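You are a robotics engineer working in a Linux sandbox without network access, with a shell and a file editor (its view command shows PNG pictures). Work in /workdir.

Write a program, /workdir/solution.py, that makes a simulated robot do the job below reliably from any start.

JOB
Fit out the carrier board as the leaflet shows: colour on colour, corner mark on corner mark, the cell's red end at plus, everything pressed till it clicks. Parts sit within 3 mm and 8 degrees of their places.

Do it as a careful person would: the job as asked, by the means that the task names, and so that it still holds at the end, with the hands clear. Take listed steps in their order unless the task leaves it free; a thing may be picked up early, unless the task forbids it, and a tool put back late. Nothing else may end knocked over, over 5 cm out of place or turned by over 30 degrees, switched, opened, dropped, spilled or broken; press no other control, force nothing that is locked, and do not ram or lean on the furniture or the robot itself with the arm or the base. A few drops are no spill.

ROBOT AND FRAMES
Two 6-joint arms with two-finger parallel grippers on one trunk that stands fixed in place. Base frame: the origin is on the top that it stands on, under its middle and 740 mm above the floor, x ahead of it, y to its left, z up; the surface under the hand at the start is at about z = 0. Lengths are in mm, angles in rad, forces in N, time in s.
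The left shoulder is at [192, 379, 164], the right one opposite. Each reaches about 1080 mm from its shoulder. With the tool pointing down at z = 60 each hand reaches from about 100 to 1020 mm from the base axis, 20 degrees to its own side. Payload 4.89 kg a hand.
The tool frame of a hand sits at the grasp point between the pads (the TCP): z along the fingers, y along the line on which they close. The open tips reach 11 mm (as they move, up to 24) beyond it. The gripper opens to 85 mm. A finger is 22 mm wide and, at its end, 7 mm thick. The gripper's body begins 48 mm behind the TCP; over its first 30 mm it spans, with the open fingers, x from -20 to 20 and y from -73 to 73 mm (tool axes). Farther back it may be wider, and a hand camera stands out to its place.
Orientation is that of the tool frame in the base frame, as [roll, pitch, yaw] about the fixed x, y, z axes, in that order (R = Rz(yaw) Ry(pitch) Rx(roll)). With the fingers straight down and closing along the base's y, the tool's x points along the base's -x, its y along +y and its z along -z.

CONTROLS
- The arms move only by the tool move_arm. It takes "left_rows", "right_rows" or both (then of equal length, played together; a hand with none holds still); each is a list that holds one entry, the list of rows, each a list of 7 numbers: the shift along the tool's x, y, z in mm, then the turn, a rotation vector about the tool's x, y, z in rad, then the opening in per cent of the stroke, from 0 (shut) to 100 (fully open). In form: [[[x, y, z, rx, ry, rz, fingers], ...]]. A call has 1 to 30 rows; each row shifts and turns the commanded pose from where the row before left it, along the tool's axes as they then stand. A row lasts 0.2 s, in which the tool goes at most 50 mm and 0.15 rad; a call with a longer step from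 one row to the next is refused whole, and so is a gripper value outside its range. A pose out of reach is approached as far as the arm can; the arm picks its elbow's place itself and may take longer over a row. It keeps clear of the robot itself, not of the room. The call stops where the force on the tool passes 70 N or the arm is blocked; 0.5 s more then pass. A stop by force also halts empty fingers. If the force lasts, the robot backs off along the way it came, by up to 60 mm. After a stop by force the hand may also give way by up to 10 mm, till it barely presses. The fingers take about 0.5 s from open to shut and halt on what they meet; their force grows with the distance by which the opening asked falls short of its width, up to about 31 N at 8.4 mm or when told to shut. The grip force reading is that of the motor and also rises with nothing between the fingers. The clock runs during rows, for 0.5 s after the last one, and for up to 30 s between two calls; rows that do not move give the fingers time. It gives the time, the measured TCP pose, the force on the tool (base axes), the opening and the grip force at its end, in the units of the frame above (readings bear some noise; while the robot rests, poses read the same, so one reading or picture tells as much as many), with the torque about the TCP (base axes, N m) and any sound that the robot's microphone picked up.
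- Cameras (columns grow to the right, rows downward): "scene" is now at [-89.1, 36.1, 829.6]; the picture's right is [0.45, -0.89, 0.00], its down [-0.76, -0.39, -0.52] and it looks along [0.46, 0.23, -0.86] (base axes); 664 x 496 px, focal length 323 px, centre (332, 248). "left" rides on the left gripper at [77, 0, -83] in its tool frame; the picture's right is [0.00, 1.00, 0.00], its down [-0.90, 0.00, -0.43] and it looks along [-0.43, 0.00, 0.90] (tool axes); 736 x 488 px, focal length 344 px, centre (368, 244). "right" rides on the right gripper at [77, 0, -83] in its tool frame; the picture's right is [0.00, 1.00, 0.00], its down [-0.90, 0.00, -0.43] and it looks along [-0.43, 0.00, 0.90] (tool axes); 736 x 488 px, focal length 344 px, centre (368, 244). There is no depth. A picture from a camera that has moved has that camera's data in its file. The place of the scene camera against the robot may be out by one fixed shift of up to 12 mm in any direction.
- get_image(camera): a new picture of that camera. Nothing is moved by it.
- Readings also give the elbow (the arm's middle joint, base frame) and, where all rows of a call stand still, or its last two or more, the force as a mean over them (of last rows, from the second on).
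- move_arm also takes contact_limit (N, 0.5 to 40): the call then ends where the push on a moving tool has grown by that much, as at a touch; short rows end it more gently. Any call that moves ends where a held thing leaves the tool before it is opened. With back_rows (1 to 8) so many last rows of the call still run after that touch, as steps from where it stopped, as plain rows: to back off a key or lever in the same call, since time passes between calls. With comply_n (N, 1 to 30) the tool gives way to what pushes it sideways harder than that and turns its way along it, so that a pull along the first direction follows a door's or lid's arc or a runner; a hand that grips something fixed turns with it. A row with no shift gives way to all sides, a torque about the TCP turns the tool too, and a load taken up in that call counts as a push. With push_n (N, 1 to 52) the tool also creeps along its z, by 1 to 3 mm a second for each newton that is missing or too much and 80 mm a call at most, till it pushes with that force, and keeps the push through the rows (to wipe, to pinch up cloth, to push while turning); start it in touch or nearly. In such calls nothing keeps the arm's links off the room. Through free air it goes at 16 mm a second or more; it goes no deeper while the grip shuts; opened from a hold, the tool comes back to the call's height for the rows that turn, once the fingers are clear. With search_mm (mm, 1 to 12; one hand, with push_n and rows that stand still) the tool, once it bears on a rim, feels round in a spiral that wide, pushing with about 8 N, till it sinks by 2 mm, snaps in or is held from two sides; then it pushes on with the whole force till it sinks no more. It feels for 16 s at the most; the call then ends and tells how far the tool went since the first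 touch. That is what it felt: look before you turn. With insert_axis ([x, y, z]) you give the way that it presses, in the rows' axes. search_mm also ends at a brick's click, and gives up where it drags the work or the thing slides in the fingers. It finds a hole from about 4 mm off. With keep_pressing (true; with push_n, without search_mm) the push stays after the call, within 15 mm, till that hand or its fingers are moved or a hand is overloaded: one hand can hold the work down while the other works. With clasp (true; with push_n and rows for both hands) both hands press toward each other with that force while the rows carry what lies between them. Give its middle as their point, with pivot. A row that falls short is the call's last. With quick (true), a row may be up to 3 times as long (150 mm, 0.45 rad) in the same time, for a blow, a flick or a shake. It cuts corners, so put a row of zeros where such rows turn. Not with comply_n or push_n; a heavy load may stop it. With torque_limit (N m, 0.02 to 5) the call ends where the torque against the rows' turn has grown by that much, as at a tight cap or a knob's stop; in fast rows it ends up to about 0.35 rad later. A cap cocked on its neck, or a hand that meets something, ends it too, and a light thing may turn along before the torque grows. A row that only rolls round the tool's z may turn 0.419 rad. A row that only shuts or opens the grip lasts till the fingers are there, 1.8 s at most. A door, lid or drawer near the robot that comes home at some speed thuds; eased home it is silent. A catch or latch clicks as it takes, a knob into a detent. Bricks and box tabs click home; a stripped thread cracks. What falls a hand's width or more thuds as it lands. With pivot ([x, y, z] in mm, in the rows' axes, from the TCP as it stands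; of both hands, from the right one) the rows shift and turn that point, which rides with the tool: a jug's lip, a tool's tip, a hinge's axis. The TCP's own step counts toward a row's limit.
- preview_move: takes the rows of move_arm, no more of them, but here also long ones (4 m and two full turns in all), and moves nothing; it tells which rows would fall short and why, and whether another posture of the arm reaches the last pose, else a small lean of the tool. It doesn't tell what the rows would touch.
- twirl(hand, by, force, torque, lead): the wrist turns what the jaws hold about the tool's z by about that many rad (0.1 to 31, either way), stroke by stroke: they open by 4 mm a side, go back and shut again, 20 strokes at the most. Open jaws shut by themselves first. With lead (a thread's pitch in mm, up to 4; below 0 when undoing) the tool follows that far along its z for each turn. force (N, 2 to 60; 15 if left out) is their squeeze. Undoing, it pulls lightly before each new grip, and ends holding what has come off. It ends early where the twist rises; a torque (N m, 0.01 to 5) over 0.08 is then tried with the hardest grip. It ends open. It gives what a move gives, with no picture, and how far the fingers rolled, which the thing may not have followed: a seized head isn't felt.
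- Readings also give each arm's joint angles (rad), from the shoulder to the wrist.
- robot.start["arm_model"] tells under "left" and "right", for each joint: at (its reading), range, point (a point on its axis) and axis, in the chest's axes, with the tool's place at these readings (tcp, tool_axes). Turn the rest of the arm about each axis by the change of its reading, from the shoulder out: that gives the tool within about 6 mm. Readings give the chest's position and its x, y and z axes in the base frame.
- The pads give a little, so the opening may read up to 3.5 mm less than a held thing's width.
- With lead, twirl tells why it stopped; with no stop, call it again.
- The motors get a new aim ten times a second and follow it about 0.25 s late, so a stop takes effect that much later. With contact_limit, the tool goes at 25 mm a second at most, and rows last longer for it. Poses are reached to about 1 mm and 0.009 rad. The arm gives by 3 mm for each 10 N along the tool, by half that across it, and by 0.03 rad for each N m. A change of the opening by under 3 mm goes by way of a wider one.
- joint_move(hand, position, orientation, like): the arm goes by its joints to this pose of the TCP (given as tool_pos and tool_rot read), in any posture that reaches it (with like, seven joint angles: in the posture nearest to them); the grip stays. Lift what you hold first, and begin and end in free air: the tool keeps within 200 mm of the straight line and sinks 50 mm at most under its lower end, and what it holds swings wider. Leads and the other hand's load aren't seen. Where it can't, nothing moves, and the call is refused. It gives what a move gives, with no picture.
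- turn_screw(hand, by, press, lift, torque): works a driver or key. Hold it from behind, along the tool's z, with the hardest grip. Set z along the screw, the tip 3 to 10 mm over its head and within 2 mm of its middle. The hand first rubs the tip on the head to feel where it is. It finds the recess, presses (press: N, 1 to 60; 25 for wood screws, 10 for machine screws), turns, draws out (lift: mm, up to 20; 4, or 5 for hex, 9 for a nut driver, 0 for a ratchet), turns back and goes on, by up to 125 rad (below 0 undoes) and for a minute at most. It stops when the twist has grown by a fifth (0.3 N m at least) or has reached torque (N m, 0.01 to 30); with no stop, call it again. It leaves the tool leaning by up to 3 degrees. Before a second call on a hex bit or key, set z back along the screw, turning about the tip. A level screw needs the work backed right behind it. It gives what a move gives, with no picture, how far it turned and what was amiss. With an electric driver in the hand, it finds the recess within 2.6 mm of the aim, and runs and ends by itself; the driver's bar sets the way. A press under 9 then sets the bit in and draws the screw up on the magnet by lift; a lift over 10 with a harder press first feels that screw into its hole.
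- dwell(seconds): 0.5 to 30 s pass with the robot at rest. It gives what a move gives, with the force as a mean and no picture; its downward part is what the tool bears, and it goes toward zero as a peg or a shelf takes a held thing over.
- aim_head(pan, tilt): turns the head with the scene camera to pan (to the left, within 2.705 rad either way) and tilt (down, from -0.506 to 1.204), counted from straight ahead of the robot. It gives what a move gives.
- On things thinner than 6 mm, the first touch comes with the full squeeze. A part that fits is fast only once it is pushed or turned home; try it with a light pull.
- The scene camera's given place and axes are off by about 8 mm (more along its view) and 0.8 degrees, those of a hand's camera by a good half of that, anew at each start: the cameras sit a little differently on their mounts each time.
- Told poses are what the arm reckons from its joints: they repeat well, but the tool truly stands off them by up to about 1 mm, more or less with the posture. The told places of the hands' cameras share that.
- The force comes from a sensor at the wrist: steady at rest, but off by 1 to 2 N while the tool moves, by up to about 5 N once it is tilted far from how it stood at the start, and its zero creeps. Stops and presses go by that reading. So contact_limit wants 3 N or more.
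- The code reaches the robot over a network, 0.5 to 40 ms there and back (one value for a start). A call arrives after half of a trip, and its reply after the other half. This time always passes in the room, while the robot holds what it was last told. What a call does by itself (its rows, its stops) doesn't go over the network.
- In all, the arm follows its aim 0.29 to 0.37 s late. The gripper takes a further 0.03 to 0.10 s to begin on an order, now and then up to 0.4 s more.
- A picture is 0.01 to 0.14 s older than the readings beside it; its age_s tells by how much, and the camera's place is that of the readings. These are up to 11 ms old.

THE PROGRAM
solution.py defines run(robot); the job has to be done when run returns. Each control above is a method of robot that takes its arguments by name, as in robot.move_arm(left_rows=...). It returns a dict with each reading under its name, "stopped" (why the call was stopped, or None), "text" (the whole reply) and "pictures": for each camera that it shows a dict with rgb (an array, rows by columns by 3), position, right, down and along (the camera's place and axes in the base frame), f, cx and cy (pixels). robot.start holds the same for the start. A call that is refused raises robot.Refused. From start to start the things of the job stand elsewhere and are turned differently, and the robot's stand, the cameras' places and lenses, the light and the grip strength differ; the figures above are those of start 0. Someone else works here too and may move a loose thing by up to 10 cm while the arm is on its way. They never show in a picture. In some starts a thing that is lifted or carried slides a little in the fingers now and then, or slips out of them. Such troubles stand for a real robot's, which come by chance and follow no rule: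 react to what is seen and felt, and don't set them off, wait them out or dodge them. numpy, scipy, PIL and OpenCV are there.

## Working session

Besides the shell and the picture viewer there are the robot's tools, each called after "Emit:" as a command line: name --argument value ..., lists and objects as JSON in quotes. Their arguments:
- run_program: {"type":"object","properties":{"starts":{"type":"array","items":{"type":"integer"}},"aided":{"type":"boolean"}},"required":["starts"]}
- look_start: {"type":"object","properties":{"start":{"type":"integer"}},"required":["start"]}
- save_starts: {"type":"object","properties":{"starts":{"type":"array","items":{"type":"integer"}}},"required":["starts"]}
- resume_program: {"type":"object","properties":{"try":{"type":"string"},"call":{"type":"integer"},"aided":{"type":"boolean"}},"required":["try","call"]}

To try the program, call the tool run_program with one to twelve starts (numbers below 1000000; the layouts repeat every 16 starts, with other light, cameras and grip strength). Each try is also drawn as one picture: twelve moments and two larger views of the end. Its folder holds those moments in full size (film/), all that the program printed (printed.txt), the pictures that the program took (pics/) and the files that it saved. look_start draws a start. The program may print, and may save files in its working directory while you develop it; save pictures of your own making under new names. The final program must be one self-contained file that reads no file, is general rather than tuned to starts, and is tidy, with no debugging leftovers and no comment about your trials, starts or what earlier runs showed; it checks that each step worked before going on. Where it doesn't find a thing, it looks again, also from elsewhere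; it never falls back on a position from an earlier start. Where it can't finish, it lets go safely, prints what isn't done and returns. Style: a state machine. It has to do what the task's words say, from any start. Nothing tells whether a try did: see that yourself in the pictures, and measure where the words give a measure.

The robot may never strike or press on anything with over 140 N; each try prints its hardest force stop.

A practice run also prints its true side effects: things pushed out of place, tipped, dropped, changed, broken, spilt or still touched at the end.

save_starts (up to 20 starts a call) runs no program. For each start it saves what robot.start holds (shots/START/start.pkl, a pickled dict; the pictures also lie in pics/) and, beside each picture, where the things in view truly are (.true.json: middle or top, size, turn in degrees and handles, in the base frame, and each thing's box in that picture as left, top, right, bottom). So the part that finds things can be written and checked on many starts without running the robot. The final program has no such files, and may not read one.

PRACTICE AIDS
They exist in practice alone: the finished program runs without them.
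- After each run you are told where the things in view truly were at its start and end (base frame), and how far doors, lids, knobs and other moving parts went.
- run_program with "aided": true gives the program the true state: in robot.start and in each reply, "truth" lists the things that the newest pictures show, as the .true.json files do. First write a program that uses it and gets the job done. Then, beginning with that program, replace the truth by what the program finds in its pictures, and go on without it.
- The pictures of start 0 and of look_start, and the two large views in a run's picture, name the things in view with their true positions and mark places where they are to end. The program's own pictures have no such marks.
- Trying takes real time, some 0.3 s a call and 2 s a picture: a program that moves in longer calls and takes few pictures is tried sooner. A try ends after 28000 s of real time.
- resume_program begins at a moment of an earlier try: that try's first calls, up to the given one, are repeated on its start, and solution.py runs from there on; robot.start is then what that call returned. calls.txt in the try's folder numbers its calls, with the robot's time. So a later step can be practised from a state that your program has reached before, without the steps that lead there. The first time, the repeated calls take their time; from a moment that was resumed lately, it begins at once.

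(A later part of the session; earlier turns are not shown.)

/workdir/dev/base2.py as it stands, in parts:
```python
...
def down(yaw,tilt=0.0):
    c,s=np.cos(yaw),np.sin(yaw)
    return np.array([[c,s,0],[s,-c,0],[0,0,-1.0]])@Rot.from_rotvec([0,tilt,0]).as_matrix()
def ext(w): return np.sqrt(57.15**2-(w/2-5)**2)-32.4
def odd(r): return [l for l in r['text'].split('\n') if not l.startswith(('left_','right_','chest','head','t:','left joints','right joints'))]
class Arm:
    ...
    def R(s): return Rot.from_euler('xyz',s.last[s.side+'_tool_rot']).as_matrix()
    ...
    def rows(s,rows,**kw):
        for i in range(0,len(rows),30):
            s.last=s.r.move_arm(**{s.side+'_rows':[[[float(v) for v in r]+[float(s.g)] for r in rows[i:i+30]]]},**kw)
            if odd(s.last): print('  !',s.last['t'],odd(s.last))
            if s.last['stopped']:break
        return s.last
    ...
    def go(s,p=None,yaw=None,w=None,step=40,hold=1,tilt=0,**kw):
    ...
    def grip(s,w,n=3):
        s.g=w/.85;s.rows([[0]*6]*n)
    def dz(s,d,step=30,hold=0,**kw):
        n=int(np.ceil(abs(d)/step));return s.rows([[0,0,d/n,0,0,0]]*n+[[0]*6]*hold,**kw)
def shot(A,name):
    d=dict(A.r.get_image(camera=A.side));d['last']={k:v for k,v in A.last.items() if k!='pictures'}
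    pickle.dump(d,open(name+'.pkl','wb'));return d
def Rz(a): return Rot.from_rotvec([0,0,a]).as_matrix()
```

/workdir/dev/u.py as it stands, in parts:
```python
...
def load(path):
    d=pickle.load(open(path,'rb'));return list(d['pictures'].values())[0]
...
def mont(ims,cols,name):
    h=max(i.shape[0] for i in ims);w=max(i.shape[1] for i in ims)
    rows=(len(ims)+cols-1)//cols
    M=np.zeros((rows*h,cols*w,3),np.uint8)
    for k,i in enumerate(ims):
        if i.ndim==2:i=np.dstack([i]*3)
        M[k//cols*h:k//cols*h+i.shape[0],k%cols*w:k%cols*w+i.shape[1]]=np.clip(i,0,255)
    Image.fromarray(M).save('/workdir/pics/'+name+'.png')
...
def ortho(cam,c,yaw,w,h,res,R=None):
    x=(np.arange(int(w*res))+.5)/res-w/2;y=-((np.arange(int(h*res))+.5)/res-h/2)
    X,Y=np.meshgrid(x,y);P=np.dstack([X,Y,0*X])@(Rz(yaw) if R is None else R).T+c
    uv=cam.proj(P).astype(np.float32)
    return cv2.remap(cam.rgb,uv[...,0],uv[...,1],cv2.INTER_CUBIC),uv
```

```bash
cd /workdir; ls runs; for d in $(ls -d runs/* | tail -6); do echo $d $(grep -c hand $d/printed.txt); python3 - $d <<'EOF'
import sys,re
for l in open(sys.argv[1]+'/printed.txt'):
    m=re.search(r'rel \[(.*?)\] \((.*?), (\d+)\)',l)
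    if not m or max(abs(float(x)) for x in m[1].split())>1.5 or int(m[3])>3: print(l.rstrip()[:200])
EOF
done
```

```text
002_start1
003_start1
004_start14
006_start14
007_start1
007_start14
007_start2
007_start4
007_start5
007_start6
runs/007_start1 27
  ! 37.3 ['left hand out of reach, approached as far as the arm can: row 9 (row 9: joint 6 at its end (1 is at the shoulder); short by 32.0 mm and 0.017 rad)']
  ! 42.6 ["stopped in row 4 (left hand): the force on the tool changed by as much as was asked; the commanded pose now lies on the row's line, as far along as the tool got"]
  ! 157.5 ['left hand out of reach, approached as far as the arm can: row 8 (row 8: joint 6 at its end (1 is at the shoulder); short by 19.0 mm and 0.0 rad)']
  ! 182.8 ["stopped in row 4 (left hand): the force on the tool changed by as much as was asked; the commanded pose now lies on the row's line, as far along as the tool got"]
  ! 215.8 ['right hand out of reach, approached as far as the arm can: row 4 (row 4: joint 6 at its end (1 is at the shoulder); short by 26.0 mm and 0.0 rad)']
  ! 245.5 ["stopped in row 4 (right hand): the force on the tool changed by as much as was asked; the commanded pose now lies on the row's line, as far along as the tool got"]
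  ! 299.9 ['right hand out of reach, approached as far as the arm can: row 4 (row 4: joint 6 at its end (1 is at the shoulder); short by 25.0 mm and 0.0 rad)']
  ! 329.6 ["stopped in row 4 (right hand): the force on the tool changed by as much as was asked; the commanded pose now lies on the row's line, as far along as the tool got"]
  ! 350.6 ["stopped in row 4 (right hand): the force on the tool changed by as much as was asked; the commanded pose now lies on the row's line, as far along as the tool got"]
runs/007_start14 25
  ! 15.3 ['stopped in row 3 (left hand): the held thing left the tool; the commanded pose is now the measured one']
1 teal radio module hard 36.0 36.5 36.5 t 15.3 hand [-0.3 -0.1 34.4] rel [-0.6  1.  -0.6] (-1.0, 4) LOST
  ! 32.6 ["stopped in row 4 (left hand): the force on the tool changed by as much as was asked; the commanded pose now lies on the row's line, as far along as the tool got"]
moved teal radio module ([367.0, 429.0, 11.0], 174.0, 0) ([327.0, 492.0, 12.0], 94.0, 82)
  ! 121.3 ['stopped in row 3 (left hand): the held thing left the tool; the commanded pose is now the measured one']
8 black processor module hard 30.0 30.0 0.0 t 121.3 hand [121.1 -83.5  46.1] rel [ 14.2 -17.6  21.1] (5.0, 39) LOST
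  ! 251.2 ["stopped in row 4 (right hand): the force on the tool changed by as much as was asked; the commanded pose now lies on the row's line, as far along as the tool got"]
moved blue lithium cell ([347.0, -335.0, 11.0], 75.0, 0) ([346.0, -334.0, 11.0], 75.0, 10)
  ! 327.6 ["stopped in row 4 (right hand): the force on the tool changed by as much as was asked; the commanded pose now lies on the row's line, as far along as the tool got"]
  ! 344.0 ["stopped in row 4 (right hand): the force on the tool changed by as much as was asked; the commanded pose now lies on the row's line, as far along as the tool got"]
moved blue lithium cell ([347.0, -335.0, 11.0], 75.0, 0) ([346.0, -334.0, 11.0], 75.0, 10)
runs/007_start2 26
  ! 9.1 ['left hand out of reach, approached as far as the arm can: row 23 (row 23: joint 6 at its end (1 is at the shoulder); short by 6.0 mm and 0.07 rad)']
  ! 9.9 ['left hand out of reach, approached as far as the arm can: row 1 (row 1: joint 6 at its end (1 is at the shoulder); short by 11.0 mm and 0.017 rad)']
  ! 121.1 ['left hand out of reach, approached as far as the arm can: row 1 (row 1: joint 6 at its end (1 is at the shoulder); short by 10.0 mm and 0.017 rad)']
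  ! 132.4 ['left hand out of reach, approached as far as the arm can: row 3 (row 3: joint 6 at its end (1 is at the shoulder); short by 3.0 mm and 0.017 rad)']
  ! 155.6 ["stopped in row 4 (left hand): the force on the tool changed by as much as was asked; the commanded pose now lies on the row's line, as far along as the tool got"]
13 green terminal block hard 13.0 13.2 12.9 t 242.2 hand [ 0.  -0.6 44.5] rel [ 0.4 -0.4  2.5] (0.0, 0)
  ! 244.8 ["stopped in row 4 (right hand): the force on the tool changed by as much as was asked; the commanded pose now lies on the row's line, as far along as the tool got"]
  ! 262.5 ["stopped in row 4 (right hand): the force on the tool changed by as much as was asked; the commanded pose now lies on the row's line, as far along as the tool got"]
  ! 281.1 ['right hand out of reach, approached as far as the arm can: row 7 (row 7: joint 6 at its end (1 is at the shoulder); short by 21.0 mm and 0.017 rad)']
15 knurled silver knob soft 18.0 19.9 17.9 t 283.1 hand [ 3.3  7.7 36.6] rel [ 2.7 -1.2  5.6] (2.0, 7)
  ! 285.6 ["stopped in row 4 (right hand): the force on the tool changed by as much as was asked; the commanded pose now lies on the row's line, as far along as the tool got"]
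moved red button cap ([438.0, -368.0, 9.0], -155.0, 0) ([454.0, -210.0, 9.0], -161.0, 0)
moved blue lithium cell ([486.0, -279.0, 11.0], 68.0, 0) ([500.0, -131.0, 11.0], 42.0, 87)
moved green terminal block ([327.0, -266.0, 14.0], 47.0, 0) ([350.0, -103.0, 14.0], 18.0, 0)
moved knurled silver knob ([395.0, -268.0, 12.0], 144.0, 0) ([422.0, -110.0, 12.0], 139.0, 0)
  ! 317.6 ['right hand out of reach, approached as far as the arm can: row 7 (row 7: joint 6 at its end (1 is at the shoulder); short by 25.0 mm and 0.0 rad)']
moved red button cap ([438.0, -368.0, 9.0], -155.0, 0) ([454.0, -210.0, 9.0], -161.0, 0)
moved blue lithium cell ([486.0, -279.0, 11.0], 68.0, 0) ([500.0, -131.0, 11.0], 42.0, 87)
runs/007_start4 29
  ! 38.0 ["stopped in row 4 (left hand): the force on the tool changed by as much as was asked; the commanded pose now lies on the row's line, as far along as the tool got"]
  ! 78.0 ["stopped in row 4 (left hand): the force on the tool changed by as much as was asked; the commanded pose now lies on the row's line, as far along as the tool got"]
  ! 90.5 ['stops so far: 1, the hardest at 70 N', 'stopped in row 1 (left hand): the force on the tool passed its limit at 70 N (the readings are from after the stop); the commanded pose is now the me
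  ! 91.8 ['stops so far: 1, the hardest at 70 N']
  ! 93.8 ['stops so far: 1, the hardest at 70 N']
  ! 95.9 ['stops so far: 1, the hardest at 70 N']
  ! 97.0 ['stops so far: 1, the hardest at 70 N']
  ! 98.0 ['stops so far: 1, the hardest at 70 N', "stopped in row 3 (left hand): the force on the tool changed by as much as was asked; the commanded pose now lies on the row's line, as far along as t
  ! 99.5 ['stops so far: 1, the hardest at 70 N']
  ! 100.7 ['stops so far: 1, the hardest at 70 N']
  ! 107.5 ['stops so far: 1, the hardest at 70 N']
  ! 109.8 ['stops so far: 1, the hardest at 70 N']
  ! 111.0 ['stops so far: 1, the hardest at 70 N']
  ! 112.1 ['stops so far: 1, the hardest at 70 N']
  ! 113.6 ['stops so far: 1, the hardest at 70 N']
  ! 114.8 ['stops so far: 1, the hardest at 70 N']
  ! 117.3 ['stops so far: 1, the hardest at 70 N']
  ! 119.7 ['stops so far: 1, the hardest at 70 N']
  ! 120.8 ['stops so far: 1, the hardest at 70 N']
  ! 122.3 ['stops so far: 1, the hardest at 70 N']
  ! 123.7 ['stops so far: 1, the hardest at 70 N']
  ! 125.0 ['stops so far: 1, the hardest at 70 N']
  ! 127.3 ['stops so far: 1, the hardest at 70 N']
  ! 128.5 ['stops so far: 1, the hardest at 70 N']
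  ! 129.6 ['stops so far: 1, the hardest at 70 N']
  ! 131.1 ['stops so far: 1, the hardest at 70 N']
  ! 132.3 ['stops so far: 1, the hardest at 70 N']
  ! 134.4 ['stops so far: 1, the hardest at 70 N']
  ! 136.4 ['stops so far: 1, the hardest at 70 N']
  ! 137.5 ['stops so far: 1, the hardest at 70 N']
  ! 139.0 ['stops so far: 1, the hardest at 70 N']
  ! 140.4 ['stops so far: 1, the hardest at 70 N']
  ! 141.7 ['stops so far: 1, the hardest at 70 N']
  ! 144.6 ['stops so far: 1, the hardest at 70 N']
  ! 145.8 ['stops so far: 1, the hardest at 70 N']
  ! 146.9 ['stops so far: 1, the hardest at 70 N']
  ! 148.4 ['stops so far: 1, the hardest at 70 N']
  ! 149.6 ['stops so far: 1, the hardest at 70 N']
  ! 152.7 ['stops so far: 1, the hardest at 70 N']
  ! 155.8 ['stops so far: 1, the hardest at 70 N']
  ! 156.8 ['stops so far: 1, the hardest at 70 N']
  ! 158.3 ['stops so far: 1, the hardest at 70 N', "stopped in row 4 (left hand): the force on the tool changed by as much as was asked; the commanded pose now lies on the row's line, as far along as 
  ! 159.8 ['stops so far: 1, the hardest at 70 N']
  ! 161.0 ['stops so far: 1, the hardest at 70 N']
  ! 163.3 ['stops so far: 1, the hardest at 70 N']
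  ! 164.6 ['stops so far: 1, the hardest at 70 N']
  ! 165.6 ['stops so far: 1, the hardest at 70 N']
  ! 167.1 ['stops so far: 1, the hardest at 70 N']
  ! 168.3 ['stops so far: 1, the hardest at 70 N']
  ! 170.6 ['stops so far: 1, the hardest at 70 N']
  ! 172.9 ['stops so far: 1, the hardest at 70 N']
  ! 173.9 ['stops so far: 1, the hardest at 70 N']
  ! 175.4 ['stops so far: 1, the hardest at 70 N']
  ! 176.9 ['stops so far: 1, the hardest at 70 N']
  ! 178.1 ['stops so far: 1, the hardest at 70 N']
  ! 182.4 ['stops so far: 1, the hardest at 70 N']
  ! 183.7 ['stops so far: 1, the hardest at 70 N']
  ! 184.7 ['stops so far: 1, the hardest at 70 N']
  ! 186.2 ['stops so far: 1, the hardest at 70 N']
  ! 187.4 ['stops so far: 1, the hardest at 70 N']
  ! 189.5 ['stops so far: 1, the hardest at 70 N']
  ! 191.6 ['stops so far: 1, the hardest at 70 N']
  ! 192.7 ['stops so far: 1, the hardest at 70 N']
  ! 193.7 ['stops so far: 1, the hardest at 70 N', "stopped in row 3 (left hand): the force on the tool changed by as much as was asked; the commanded pose now lies on the row's line, as far along as 
  ! 195.2 ['stops so far: 1, the hardest at 70 N']
  ! 196.4 ['stops so far: 1, the hardest at 70 N']
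  ! 199.3 ['stops so far: 1, the hardest at 70 N']
  ! 205.3 ['right hand out of reach, approached as far as the arm can: row 27 (row 27: joint 6 at its end (1 is at the shoulder); short by 11.0 mm and 0.105 rad)', 'stops so far: 1, the hardest at 70 
  ! 206.2 ['right hand out of reach, approached as far as the arm can: row 1 (row 1: joint 6 at its end (1 is at the shoulder); short by 22.0 mm and 0.105 rad)', 'stops so far: 1, the hardest at 70 N'
  ! 207.7 ['stops so far: 1, the hardest at 70 N']
  ! 209.2 ['stops so far: 1, the hardest at 70 N']
  ! 210.4 ['stops so far: 1, the hardest at 70 N']
  ! 212.5 ['stops so far: 1, the hardest at 70 N']
  ! 214.5 ['stops so far: 1, the hardest at 70 N']
  ! 215.6 ['stops so far: 1, the hardest at 70 N']
  ! 217.1 ['stops so far: 1, the hardest at 70 N']
  ! 218.5 ['stops so far: 1, the hardest at 70 N']
  ! 219.8 ['stops so far: 1, the hardest at 70 N']
  ! 224.3 ['stops so far: 1, the hardest at 70 N']
  ! 225.6 ['stops so far: 1, the hardest at 70 N']
  ! 226.6 ['stops so far: 1, the hardest at 70 N']
  ! 228.1 ['stops so far: 1, the hardest at 70 N']
  ! 229.3 ['stops so far: 1, the hardest at 70 N']
  ! 231.0 ['stops so far: 1, the hardest at 70 N']
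  ! 232.7 ['stops so far: 1, the hardest at 70 N']
  ! 233.7 ['stops so far: 1, the hardest at 70 N']
  ! 235.5 ['stops so far: 1, the hardest at 70 N', "stopped in row 4 (right hand): the force on the tool changed by as much as was asked; the commanded pose now lies on the row's line, as far along as
  ! 236.9 ['stops so far: 1, the hardest at 70 N']
  ! 238.2 ['stops so far: 1, the hardest at 70 N']
  ! 241.1 ['stops so far: 1, the hardest at 70 N']
  ! 242.3 ['stops so far: 1, the hardest at 70 N']
  ! 243.4 ['stops so far: 1, the hardest at 70 N']
  ! 244.8 ['stops so far: 1, the hardest at 70 N']
  ! 246.1 ['stops so far: 1, the hardest at 70 N']
  ! 248.0 ['stops so far: 1, the hardest at 70 N']
  ! 249.8 ['stops so far: 1, the hardest at 70 N']
  ! 250.9 ['stops so far: 1, the hardest at 70 N']
  ! 252.4 ['stops so far: 1, the hardest at 70 N']
  ! 253.8 ['stops so far: 1, the hardest at 70 N']
  ! 255.1 ['stops so far: 1, the hardest at 70 N']
  ! 259.0 ['stops so far: 1, the hardest at 70 N']
  ! 260.2 ['stops so far: 1, the hardest at 70 N']
  ! 261.3 ['stops so far: 1, the hardest at 70 N']
  ! 263.0 ['stops so far: 1, the hardest at 70 N']
  ! 264.2 ['stops so far: 1, the hardest at 70 N']
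  ! 266.9 ['stops so far: 1, the hardest at 70 N']
  ! 269.6 ['stops so far: 1, the hardest at 70 N']
  ! 270.6 ['stops so far: 1, the hardest at 70 N']
  ! 272.1 ['stops so far: 1, the hardest at 70 N']
  ! 273.6 ['stops so far: 1, the hardest at 70 N']
  ! 274.8 ['stops so far: 1, the hardest at 70 N']
  ! 280.3 ['right hand out of reach, approached as far as the arm can: row 24 (row 24: joint 6 at its end (1 is at the shoulder); short by 5.0 mm and 0.07 rad)', 'stops so far: 1, the hardest at 70 N'
  ! 281.2 ['right hand out of reach, approached as far as the arm can: row 1 (row 1: joint 6 at its end (1 is at the shoulder); short by 18.0 mm and 0.105 rad)', 'stops so far: 1, the hardest at 70 N'
  ! 282.4 ['stops so far: 1, the hardest at 70 N']
  ! 283.9 ['stops so far: 1, the hardest at 70 N']
  ! 285.1 ['stops so far: 1, the hardest at 70 N']
  ! 287.2 ['stops so far: 1, the hardest at 70 N']
  ! 289.3 ['stops so far: 1, the hardest at 70 N']
  ! 290.3 ['stops so far: 1, the hardest at 70 N']
  ! 291.8 ['stops so far: 1, the hardest at 70 N']
  ! 293.5 ['stops so far: 1, the hardest at 70 N']
  ! 294.7 ['stops so far: 1, the hardest at 70 N']
  ! 299.2 ['stops so far: 1, the hardest at 70 N']
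  ! 300.5 ['stops so far: 1, the hardest at 70 N']
  ! 301.5 ['stops so far: 1, the hardest at 70 N']
  ! 303.0 ['stops so far: 1, the hardest at 70 N']
  ! 304.2 ['stops so far: 1, the hardest at 70 N']
  ! 305.9 ['stops so far: 1, the hardest at 70 N']
  ! 307.6 ['stops so far: 1, the hardest at 70 N']
  ! 308.6 ['stops so far: 1, the hardest at 70 N']
  ! 310.1 ['stops so far: 1, the hardest at 70 N']
  ! 311.6 ['stops so far: 1, the hardest at 70 N']
  ! 312.8 ['stops so far: 1, the hardest at 70 N']
  ! 315.7 ['stops so far: 1, the hardest at 70 N']
  ! 317.0 ['stops so far: 1, the hardest at 70 N']
  ! 318.0 ['stops so far: 1, the hardest at 70 N']
  ! 319.5 ['stops so far: 1, the hardest at 70 N']
  ! 320.7 ['stops so far: 1, the hardest at 70 N']
  ! 322.4 ['stops so far: 1, the hardest at 70 N']
  ! 324.3 ['stops so far: 1, the hardest at 70 N']
  ! 325.3 ['stops so far: 1, the hardest at 70 N']
  ! 326.8 ['stops so far: 1, the hardest at 70 N']
  ! 328.3 ['stops so far: 1, the hardest at 70 N']
  ! 329.5 ['stops so far: 1, the hardest at 70 N']
  ! 333.4 ['stops so far: 1, the hardest at 70 N']
  ! 334.7 ['stops so far: 1, the hardest at 70 N']
  ! 335.7 ['stops so far: 1, the hardest at 70 N']
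  ! 337.2 ['stops so far: 1, the hardest at 70 N']
  ! 338.4 ['stops so far: 1, the hardest at 70 N']
  ! 341.1 ['stops so far: 1, the hardest at 70 N']
  ! 343.8 ['stops so far: 1, the hardest at 70 N']
  ! 344.9 ['stops so far: 1, the hardest at 70 N']
  ! 346.3 ['stops so far: 1, the hardest at 70 N']
  ! 347.8 ['stops so far: 1, the hardest at 70 N']
  ! 349.0 ['stops so far: 1, the hardest at 70 N']
  ! 351.1 ['stops so far: 1, the hardest at 70 N']
runs/007_start5 13
  ! 20.6 ["stopped in row 4 (left hand): the force on the tool changed by as much as was asked; the commanded pose now lies on the row's line, as far along as the tool got"]
4 grey buzzer module hard 22.0 22.0 22.0 t 72.6 hand [ 0.3  0.3 45.3] rel [ 0.4 -0.  -1.7] (0.0, 4)
moved blue lithium cell ([477.0, -455.0, 11.0], -170.0, 0) None
moved blue lithium cell ([477.0, -455.0, 11.0], -170.0, 0) None
runs/007_start6 17
  ! 36.3 ['left hand out of reach, approached as far as the arm can: row 6 (row 6: joint 6 at its end (1 is at the shoulder); short by 21.0 mm and 0.0 rad)']
  ! 51.6 ['stopped in row 3 (left hand): the held thing left the tool; the commanded pose is now the measured one']
3 yellow clock module soft 26.0 25.9 21.5 t 51.6 hand [-0.3  0.7 18.2] rel [ 0.5  0.8 18.2] (0.0, 0) LOST
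  ! 104.1 ["stopped in row 4 (left hand): the force on the tool changed by as much as was asked; the commanded pose now lies on the row's line, as far along as the tool got"]
7 green terminal block hard 13.0 0.0 0.0 t 121.7 hand [-0.9 -0.2 45.3] rel [94.1 -6.8 45.3] (-9.0, 0)
  ! 140.3 ["stopped in row 4 (right hand): the force on the tool changed by as much as was asked; the commanded pose now lies on the row's line, as far along as the tool got"]
moved green terminal block ([322.0, -325.0, 14.0], 82.0, 0) ([327.0, -231.0, 14.0], 73.0, 0)
  ! 175.0 ["stopped in row 4 (right hand): the force on the tool changed by as much as was asked; the commanded pose now lies on the row's line, as far along as the tool got"]
  ! 192.6 ["stopped in row 4 (right hand): the force on the tool changed by as much as was asked; the commanded pose now lies on the row's line, as far along as the tool got"]
```

```bash
cd /workdir; awk '$2>131 && $2<142' runs/006_start14/calls.txt;  awk '$2>112 && $2<122' runs/007_start14/calls.txt; sed -i "s/'left joints','right joints'/'left joints','right joints','stops so far'/; s/print('  !',s.last\['t'\],odd(s.last))/print('  !',s.last['t'],[l[:110] for l in odd(s.last)])/" dev/base2.py; cat dev/base2.py > solution.py; cat >> solution.py <<'EOF'
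def find(A,key):
    d=shot(A,'a');t=[t for t in d['truth'] if t['name'].startswith(key)];return t and (t[0]['centre'],t[0]['yaw'],t[0]['tilt'])
def run(robot):
    A=Arm(robot,'left');print(A.p,A.w,robot.start['t'])
    A.dz(3);A.grip(26);print(A.w,A.last['left_grip_force'])
    for i in range(4):
        r=A.dz(-60,hold=1);print(A.p,A.w,r['left_grip_force'],find(A,'black'))
        if r['stopped']:break
        A.dz(60)
    for rows in ([[0,0,-100,0,0,0,50],[-300,0,0,0,0,0,50],[0,0,0,0,0,3,50],[0,0,0,0,0,3,50]],[[0,0,-50,0,0,0,50]]):
        print(robot.preview_move(left_rows=[rows]))
EOF
```

```text
141 131.1 s move_arm
142 132.3 s move_arm
143 132.3 s get_image
144 135.6 s move_arm
145 135.6 s get_image
146 136.7 s move_arm
147 137.7 s move_arm
148 139.2 s move_arm
149 139.2 s get_image
150 140.5 s move_arm
151 140.5 s get_image
79 113.3 s move_arm
80 113.3 s get_image
81 114.6 s move_arm
82 115.6 s move_arm
83 117.1 s move_arm
84 118.3 s move_arm
85 120.3 s move_arm
86 121.3 s move_arm
87 121.3 s get_image
```

Emit:
resume_program --try "006_start14" --call 147 --aided true

```text
start 14: the program ran to its end; ended at 149 s after 16 calls; force stops 0; side effects: tb processor is still touched; picture: runs/008_start14/film.png
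truly, at the start (base frame, mm): green carrier board middle [287.0, 20.0, 18.0], turned -89.0 degrees; teal radio module middle [367.0, 429.0, 11.0], turned 174.0 degrees; black processor module middle [149.0, 140.0, 7.0], turned 5.0 degrees; blue display module middle [287.0, 391.0, 11.0], turned 52.0 degrees; purple motion sensor module middle [262.0, 241.0, 10.0], turned -118.0 degrees; red pulse sensor module middle [463.0, 264.0, 6.0], turned -51.0 degrees; yellow clock module middle [471.0, 400.0, 7.0], turned -69.0 degrees; orange vibration module middle [90.0, 204.0, 7.0], turned 98.0 degrees; grey buzzer module middle [82.0, 130.0, 10.0], turned 166.0 degrees; green terminal block middle [117.0, -144.0, 10.0], turned 161.0 degrees; knurled silver knob middle [128.0, -49.0, 8.0], turned 132.0 degrees; knurled silver knob middle [390.0, -283.0, 12.0], turned 85.0 degrees; yellow button cap middle [115.0, -239.0, 5.0], turned -12.0 degrees; blue button cap middle [386.0, -332.0, 9.0], turned 81.0 degrees; green button cap middle [158.0, -350.0, 9.0], turned -116.0 degrees; blue lithium cell middle [347.0, -335.0, 11.0], turned 75.0 degrees
truly, at the end (base frame, mm): green carrier board middle [287.0, 20.0, 18.0], turned -89.0 degrees; teal radio module middle [367.0, 429.0, 11.0], turned 174.0 degrees; black processor module middle [148.0, 140.0, 7.0], turned 5.0 degrees; purple motion sensor module middle [341.0, -49.0, 25.0], turned -88.0 degrees; red pulse sensor module middle [342.0, -95.0, 25.0], turned -89.0 degrees; yellow clock module middle [471.0, 400.0, 7.0], turned -69.0 degrees; orange vibration module middle [90.0, 204.0, 7.0], turned 98.0 degrees; grey buzzer module middle [82.0, 130.0, 10.0], turned 166.0 degrees; green terminal block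 middle [117.0, -144.0, 10.0], turned 161.0 degrees; green terminal block middle [107.0, -310.0, 10.0], turned 6.0 degrees; knurled silver knob middle [128.0, -49.0, 8.0], turned 132.0 degrees; knurled silver knob middle [390.0, -283.0, 12.0], turned 85.0 degrees; yellow button cap middle [115.0, -239.0, 5.0], turned -12.0 degrees; blue button cap middle [386.0, -332.0, 9.0], turned 81.0 degrees; blue lithium cell middle [347.0, -335.0, 11.0], turned 75.0 degrees; module tray middle [270.0, 330.0, 6.0], turned -90.0 degrees
0], 'yaw': 75.0, 'tilt': 0, 'foot_top_z': [4.0, 18.0]}], 'pictures': {}}
{'stopped': None, 'text': 'every row is in reach', 'every row is in reach': '', 'truth': [{'name': 'green carrier board', 'centre': [287.0, 20.0, 18.0], 'size': [290.0, 186.0, 37.0], 'yaw': -89.0, 'tilt': 0, 'foot_top_z': [0.0, 37.0]}, {'name': 'teal radio module', 'centre': [367.0, 429.0, 11.0], 'size': [24.0, 36.0, 13.0], 'yaw': 174.0, 'tilt': 0, 'foot_top_z': [4.0, 17.0]}, {'name': 'black processor module', 'centre': [148.0, 140.0, 7.0], 'size': [30.0, 52.0, 13.0], 'yaw': 5.0, 'tilt': 0, 'foot_top_z': [0.0, 13.0]}, {'name': 'blue display module', 'centre': [287.0, 391.0, 11.0], 'size': [42.0, 46.0, 13.0], 'yaw': 52.0, 'tilt': 0, 'foot_top_z': [4.0, 17.0]}, {'name': 'purple motion sensor module', 'centre': [341.0, -49.0, 25.0], 'size': [22.0, 24.0, 12.0], 'yaw': -88.0, 'tilt': 1, 'foot_top_z': [19.0, 31.0]}, {'name': 'red pulse sensor module', 'centre': [342.0, -95.0, 25.0], 'size': [22.0, 30.0, 12.0], 'yaw': -89.0, 'tilt': 0, 'foot_top_z': [18.0, 31.0]}, {'name': 'yellow clock module', 'centre': [471.0, 400.0, 7.0], 'size': [26.0, 26.0, 13.0], 'yaw': -69.0, 'tilt': 0, 'foot_top_z': [0.0, 13.0]}, {'name': 'orange vibration module', 'centre': [90.0, 204.0, 7.0], 'size': [22.0, 28.0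, 14.0], 'yaw': 98.0, 'tilt': 0, 'foot_top_z': [0.0, 14.0]}, {'name': 'grey buzzer module', 'centre': [82.0, 130.0, 10.0], 'size': [22.0, 22.0, 19.0], 'yaw': 166.0, 'tilt': 0, 'foot_top_z': [0.0, 19.0]}, {'name': 'green terminal block', 'centre': [117.0, -144.0, 10.0], 'size': [21.0, 13.0, 20.0], 'yaw': 161.0, 'tilt': 0, 'foot_top_z': [0.0, 20.0]}, {'name': 'knurled silver knob', 'centre': [128.0, -49.0, 8.0], 'size': [18.0, 18.0, 16.0], 'yaw': 132.0, 'tilt': 0, 'foot_top_z': [0.0, 16.0]}, {'name': 'knurled silver knob', 'centre': [390.0, -283.0, 12.0], 'size': [18.0, 18.0, 16.0], 'yaw': 85.0, 'tilt': 0, 'foot_top_z': [4.0, 20.0]}, {'name': 'yellow button cap', 'centre': [115.0, -239.0, 5.0], 'size': [14.0, 14.0, 10.0], 'yaw': -12.0, 'tilt': 0, 'foot_top_z': [0.0, 10.0]}, {'name': 'blue button cap', 'centre': [386.0, -332.0, 9.0], 'size': [14.0, 14.0, 10.0], 'yaw': 81.0, 'tilt': 0, 'foot_top_z': [4.0, 14.0]}, {'name': 'green button cap', 'centre': [158.0, -350.0, 9.0], 'size': [14.0, 14.0, 10.0], 'yaw': -116.0, 'tilt': 0, 'foot_top_z': [4.0, 14.0]}, {'name': 'blue lithium cell', 'centre': [347.0, -335.0, 11.0], 'size': [50.0, 14.0, 14.0], 'yaw': 75.0, 'tilt': 0, 'foot_top_z': [4.0, 18.0]}], 'pictures': {}}
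```

```bash
cd /workdir; cut -c1-900 runs/008_start14/printed.txt | head -7 | sed 's/truth.*//'
```

```text
[148.7 139.7  30.5] 41.6 137.7
30.0 13.8
[148.6 139.8  87.7] 30.0 15.1 ([148.0, 140.0, 63.0], 5.0, 0)
[149.  139.8  87.4] 30.0 15.0 ([149.0, 140.0, 64.0], 5.0, 0)
[148.8 139.8  87.2] 30.0 14.9 ([149.0, 140.0, 64.0], 5.0, 0)
[148.7 139.8  87.6] 30.0 15.6 ([149.0, 140.0, 65.0], 5.0, 0)
{'stopped': None, 'text': "left hand would fall short: row 2, 3, 4 (row 2: the arm would meet the robot's body; short by 200.0 mm and 0.0 rad; no clear posture reaches the last pose from here)", 'left hand would fall short': "row 2, 3, 4 (row 2: the arm would meet the robot's body; short by 200.0 mm and 0.0 rad; no clear posture reaches the last pose from here)", '
```

```bash
cd /workdir; cat >> dev/base2.py <<'EOF'
def goR(s,p,R,hold=1):
    p0,R0=s.p,s.R;rv=Rot.from_matrix(R0.T@R).as_rotvec();p=np.array(p,float)
    n=int(max(1,np.ceil(np.linalg.norm(p-p0)/35),np.ceil(np.linalg.norm(rv)/.13)));rows=[];Rc=R0
    for i in range(n):
        rows.append([*(Rc.T@(p-p0)/n),*(rv/n)]);Rc=Rc@Rot.from_rotvec(rv/n).as_matrix()
    return s.rows(rows+[[0]*6]*hold)
EOF
cat dev/base2.py > solution.py; cat >> solution.py <<'EOF'
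def run(robot):
    L=Arm(robot,'left');R=Arm(robot,'right')
    R.go([450,-450,300]);L.go([450,300,300]);L.go([250,700,300],-2.2);shot(L,'where');L.go([450,300,300],pi)
    for A,B,sg,parts in ((L,R,1,[('black',(149,140),5-90,0,30,3),('purple',(262,241),-118+180,4,24,3),('grey',(82,130),166+90,0,22,3),('red',(463,264),-51-90,0,22,3)]),
                         (R,L,-1,[('term',(117,-144),161+180,0,13,11),('knob',(390,-283),180,4,18,7),('cap',(386,-332),180,4,14,4)])):
        for n,xy,yaw,z0,w,tip in parts:
            yaw=np.radians(yaw)
            A.go([*xy,100],yaw,w=w+12);A.go([*xy,z0+tip+ext(w)+10],yaw);A.go([*xy,z0+tip+ext(w)]);A.grip(w-5);A.dz(-60)
            A.go([330,sg*130,200],pi-sg*.5)
            goR(A,[330,sg*130,260],down(pi-sg*.5,-pi/2))
            c=A.p+A.R[:,2]*22
            goR(A,A.p,A.R@Rz(pi))
            for k,(t,roll) in enumerate(((.446,0),(-.75,0),(0,pi/2))):
                if roll: goR(A,A.p,A.R@Rz(-roll*np.sign(A.last[A.side+'_joint angles'][6])*-sg))
                RB=down(-sg*.5,t);look=RB@[-.431,0,.902];p=c-look*165+RB@[-.902,0,-.431]*25-RB@[77,0,-83]
                if k==0: B.go([450,-sg*200,420],-sg*.5)
                goR(B,p,RB);shot(B,n+str(k));pickle.dump((A.p,A.R),open(n+str(k)+'h.pkl','wb'))
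            goR(B,[450,-sg*300,420],down(-sg*.5))
            goR(A,A.p,down(pi-sg*.5,-pi/2));goR(A,[330,sg*130,200],down(pi-sg*.5))
            A.go([*xy,100],yaw);A.go([*xy,z0+tip+ext(w)+1],yaw);A.grip(w+10);A.dz(-60)
        A.go([400,sg*200,200],pi);A.go([450,sg*450,300],pi)
EOF
```

```text
(no output)
```

Emit:
run_program --starts '[14]'

```text
start 14: the program crashed; ended at 257 s after 119 calls; force stops 5, the hardest at 110 N; side effects: tb terminal is still touched; picture: runs/009_start14/film.png
truly, at the start (base frame, mm): green carrier board middle [287.0, 20.0, 18.0], turned -89.0 degrees; teal radio module middle [367.0, 429.0, 11.0], turned 174.0 degrees; black processor module middle [149.0, 140.0, 7.0], turned 5.0 degrees; blue display module middle [287.0, 391.0, 11.0], turned 52.0 degrees; purple motion sensor module middle [262.0, 241.0, 10.0], turned -118.0 degrees; red pulse sensor module middle [463.0, 264.0, 6.0], turned -51.0 degrees; yellow clock module middle [471.0, 400.0, 7.0], turned -69.0 degrees; orange vibration module middle [90.0, 204.0, 7.0], turned 98.0 degrees; grey buzzer module middle [82.0, 130.0, 10.0], turned 166.0 degrees; green terminal block middle [117.0, -144.0, 10.0], turned 161.0 degrees; knurled silver knob middle [128.0, -49.0, 8.0], turned 132.0 degrees; knurled silver knob middle [390.0, -283.0, 12.0], turned 85.0 degrees; yellow button cap middle [115.0, -239.0, 5.0], turned -12.0 degrees; blue button cap middle [386.0, -332.0, 9.0], turned 81.0 degrees; green button cap middle [158.0, -350.0, 9.0], turned -116.0 degrees; blue lithium cell middle [347.0, -335.0, 11.0], turned 75.0 degrees
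truly, at the end (base frame, mm): green carrier board middle [287.0, 20.0, 18.0], turned -89.0 degrees; teal radio module middle [367.0, 429.0, 11.0], turned 174.0 degrees; black processor module middle [420.0, 54.0, 7.0], turned -1.0 degrees; blue display module middle [287.0, 391.0, 11.0], turned 52.0 degrees; purple motion sensor module middle [262.0, 241.0, 10.0], turned -119.0 degrees; red pulse sensor module middle [462.0, 265.0, 6.0], turned -51.0 degrees; yellow clock module middle [471.0, 400.0, 7.0], turned -69.0 degrees; orange vibration module middle [90.0, 204.0, 7.0], turned 98.0 degrees; grey buzzer module middle [82.0, 128.0, 10.0], turned 166.0 degrees; green terminal block middle [360.0, -114.0, 247.0], turned -54.0 degrees; green terminal block middle [107.0, -310.0, 10.0], turned 6.0 degrees; knurled silver knob middle [128.0, -49.0, 8.0], turned 132.0 degrees; knurled silver knob middle [390.0, -283.0, 12.0], turned 85.0 degrees; blue button cap middle [386.0, -332.0, 9.0], turned 81.0 degrees; blue lithium cell middle [347.0, -335.0, 11.0], turned 75.0 degrees; test board leaflet middle [542.0, -42.0, 133.0], turned -88.0 degrees
']
  ! 176.1 ["left hand out of reach, approached as far as the arm can: row 10 (row 10: the arm would meet the robot's body;"]
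  ! 181.7 ['left hand out of reach, approached as far as the arm can: row 25 (row 25: joint 6 at its end (1 is at the shou']
  ! 186.2 ['stopped in row 13 (right hand): the force on the tool passed its limit at 84 N (the readings are from after th']
  ! 189.8 ["stopped in row 3 (left hand): the arm was blocked (arm near the robot's body); the commanded pose is now the m"]
  ! 198.0 ['left hand out of reach, approached as far as the arm can: row 7 (row 7: joint 3 at its end (1 is at the should', 'stopped in row 8 (left hand): the arm was blocked; the commanded pose is now the measured one']
  ! 228.4 ["right hand out of reach, approached as far as the arm can: row 10 (row 10: the arm would meet the robot's body"]
  ! 234.1 ['right hand out of reach, approached as far as the arm can: row 25 (row 25: joint 6 at its end (1 is at the sho']
  ! 241.7 ['stopped in row 13 (right hand): the force on the tool passed its limit at 110 N (the readings are from after t']
  ! 246.0 ["stopped in row 6 (right hand): the arm was blocked (arm near the robot's body); the commanded pose is now the "]
  ! 255.9 ["right hand out of reach, approached as far as the arm can: row 18 (row 18: the arm would meet the robot's body"]
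  ! 256.8 ["right hand out of reach, approached as far as the arm can: row 1 (row 1: the arm would meet the robot's body; "]
Traceback (most recent call last):
  File "solution.py", line 73, in run
    A.go([*xy,100],yaw);A.go([*xy,z0+tip+ext(w)+1],yaw);A.grip(w+10);A.dz(-60)
    ~~~~^^^^^^^^^^^^^^^
  File "solution.py", line 39, in go
    return s.rows(rows+[[0]*6]*hold,**kw)
           ~~~~~~^^^^^^^^^^^^^^^^^^^^^^^^
  File "solution.py", line 23, in rows
    s.last=s.r.move_arm(**{s.side+'_rows':[[[float(v) for v in r]+[float(s.g)] for r in rows[i:i+30]]]},**kw)
           ~~~~~~~~~~~~^^^^^^^^^^^^^^^^^^^^^^^^^^^^^^^^^^^^^^^^^^^^^^^^^^^^^^^^^^^^^^^^^^^^^^^^^^^^^^^^^^^^^^
Refused: row 1 steps farther than a row can; nothing moved
```

```bash
cd /workdir; python3 -c "
from dev.u import *
D=sorted(glob.glob('runs/*'))[-1]+'/'
x1,x=pickle.load(open('dev/cal14.pkl','rb'))
ims=[]
for n in ['black','purple','grey','red','term','knob','cap']:
    for k in range(3):
        cam=Cam(load(D+n+str(k)+'.pkl'),x[6:12] if n in('term','knob','cap') else x[:6]);p,R=pickle.load(open(D+n+str(k)+'h.pkl','rb'))
        c=p+R[:,2]*21;v=c-cam.c;v/=np.linalg.norm(v);ex=np.cross(cam.R[:,1],v);ex/=np.linalg.norm(ex);ey=np.cross(ex,v)
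        s=60 if n=='black' else 30
        ims.append(ortho(cam,c,0,s,s,270/s,np.column_stack([ex,ey,-v]))[0].astype(float)**.7*6)
mont(ims,6,'a')"
```

```text
Traceback (most recent call last):
  File "<string>", line 8, in <module>
    cam=Cam(load(D+n+str(k)+'.pkl'),x[6:12] if n in('term','knob','cap') else x[:6]);p,R=pickle.load(open(D+n+str(k)+'h.pkl','rb'))
            ~~~~^^^^^^^^^^^^^^^^^^^
  File "/workdir/dev/u.py", line 4, in load
    d=pickle.load(open(path,'rb'));return list(d['pictures'].values())[0]
                  ~~~~^^^^^^^^^^^
FileNotFoundError: [Errno 2] No such file or directory: 'runs/009_start14/knob0.pkl'
```

View /workdir/pics/a.png

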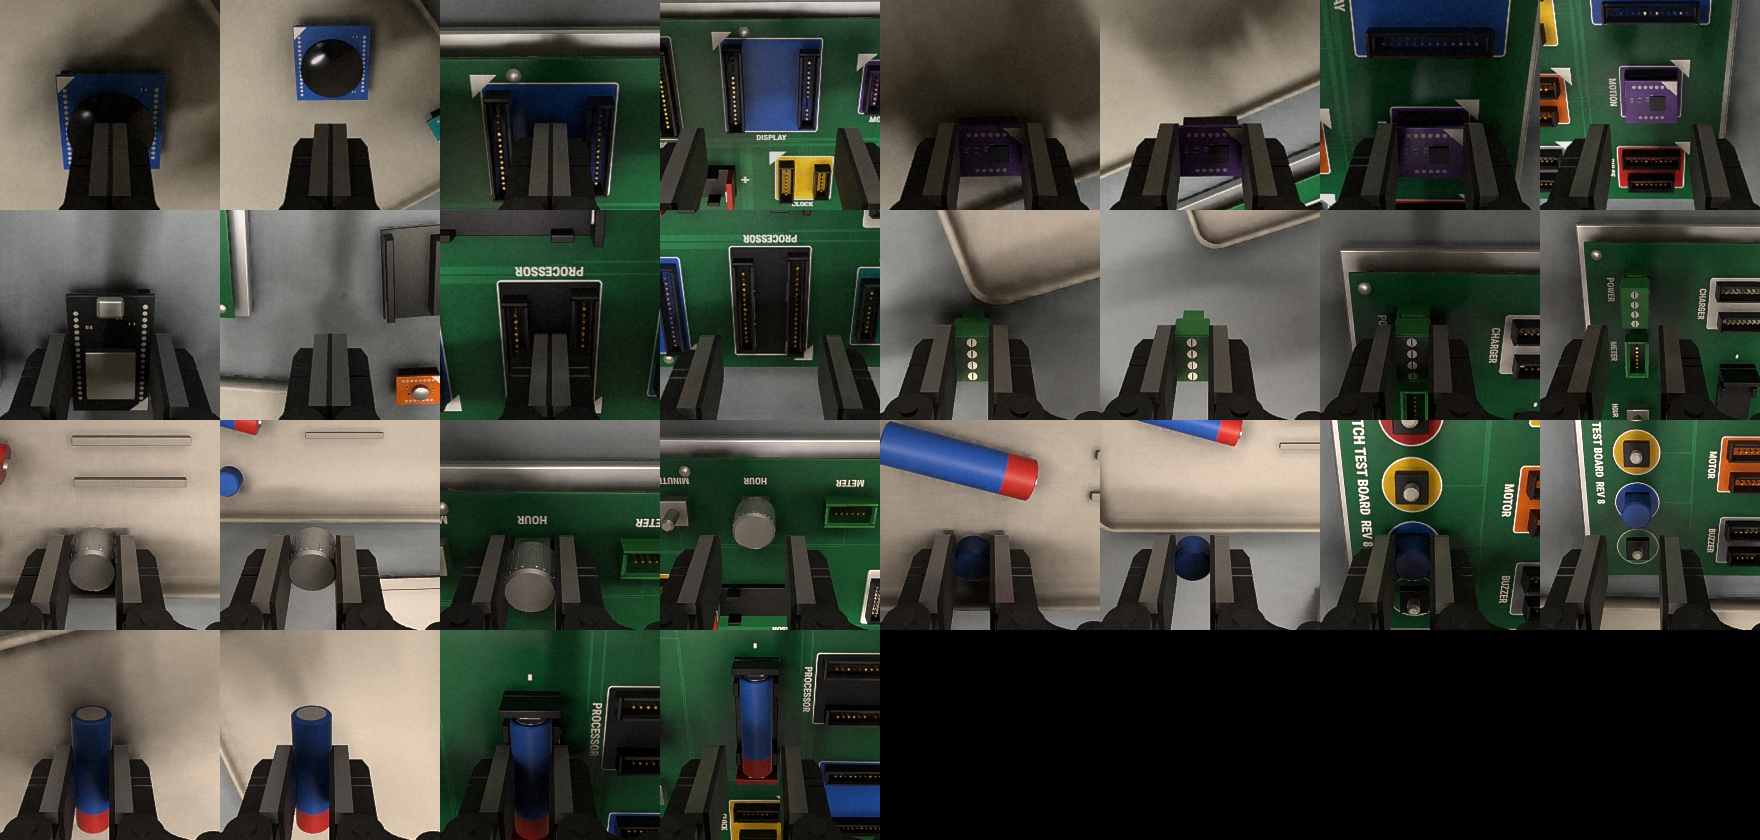

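```bash
cd /workdir; head -4 runs/009_start14/printed.txt | cut -c1-150; python3 -c "
from dev.u import *
D=sorted(glob.glob('runs/*'))[-1]+'/'
x1,x=pickle.load(open('dev/cal14.pkl','rb'))
ims=[]
for n in ['purple','grey','red','term']:
    for k in range(3):
        cam=Cam(load(D+n+str(k)+'.pkl'),x[6:12] if n in('term','knob','cap') else x[:6]);p,R=pickle.load(open(D+n+str(k)+'h.pkl','rb'))
        c=p+R[:,2]*21;v=c-cam.c;v/=np.linalg.norm(v);ex=np.cross(cam.R[:,1],v);ex/=np.linalg.norm(ex);ey=np.cross(ex,v)
        s=40
        ims.append(ortho(cam,c,0,s,s,240/s,np.column_stack([ex,ey,-v]))[0].astype(float)**.7*6)
ims.append(cv2.resize(load('runs/003_start1/p020.pkl')['rgb'][240:360,308:428],(240,240),interpolation=cv2.INTER_CUBIC))
ims.append(cv2.resize(load('runs/003_start1/p019.pkl')['rgb'][200:320,110:230],(240,240),interpolation=cv2.INTER_CUBIC))
ims.append(cv2.resize(load(D+'where.pkl')['rgb'],(240,160),interpolation=cv2.INTER_AREA))
mont(ims,6,'a')"
```

```text
  ! 25.5 ["left hand out of reach, approached as far as the arm can: row 10 (row 10: the arm would meet the robot's body;"]
  ! 31.4 ['left hand out of reach, approached as far as the arm can: row 25 (row 25: joint 6 at its end (1 is at the shou', 'stopped in row 26 (left h
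  ! 39.0 ['stopped in row 13 (left hand): the force on the tool passed its limit at 100 N (the readings are from after th']
  ! 43.3 ["stopped in row 6 (left hand): the arm was blocked (arm near the robot's body); the commanded pose is now the m"]
```

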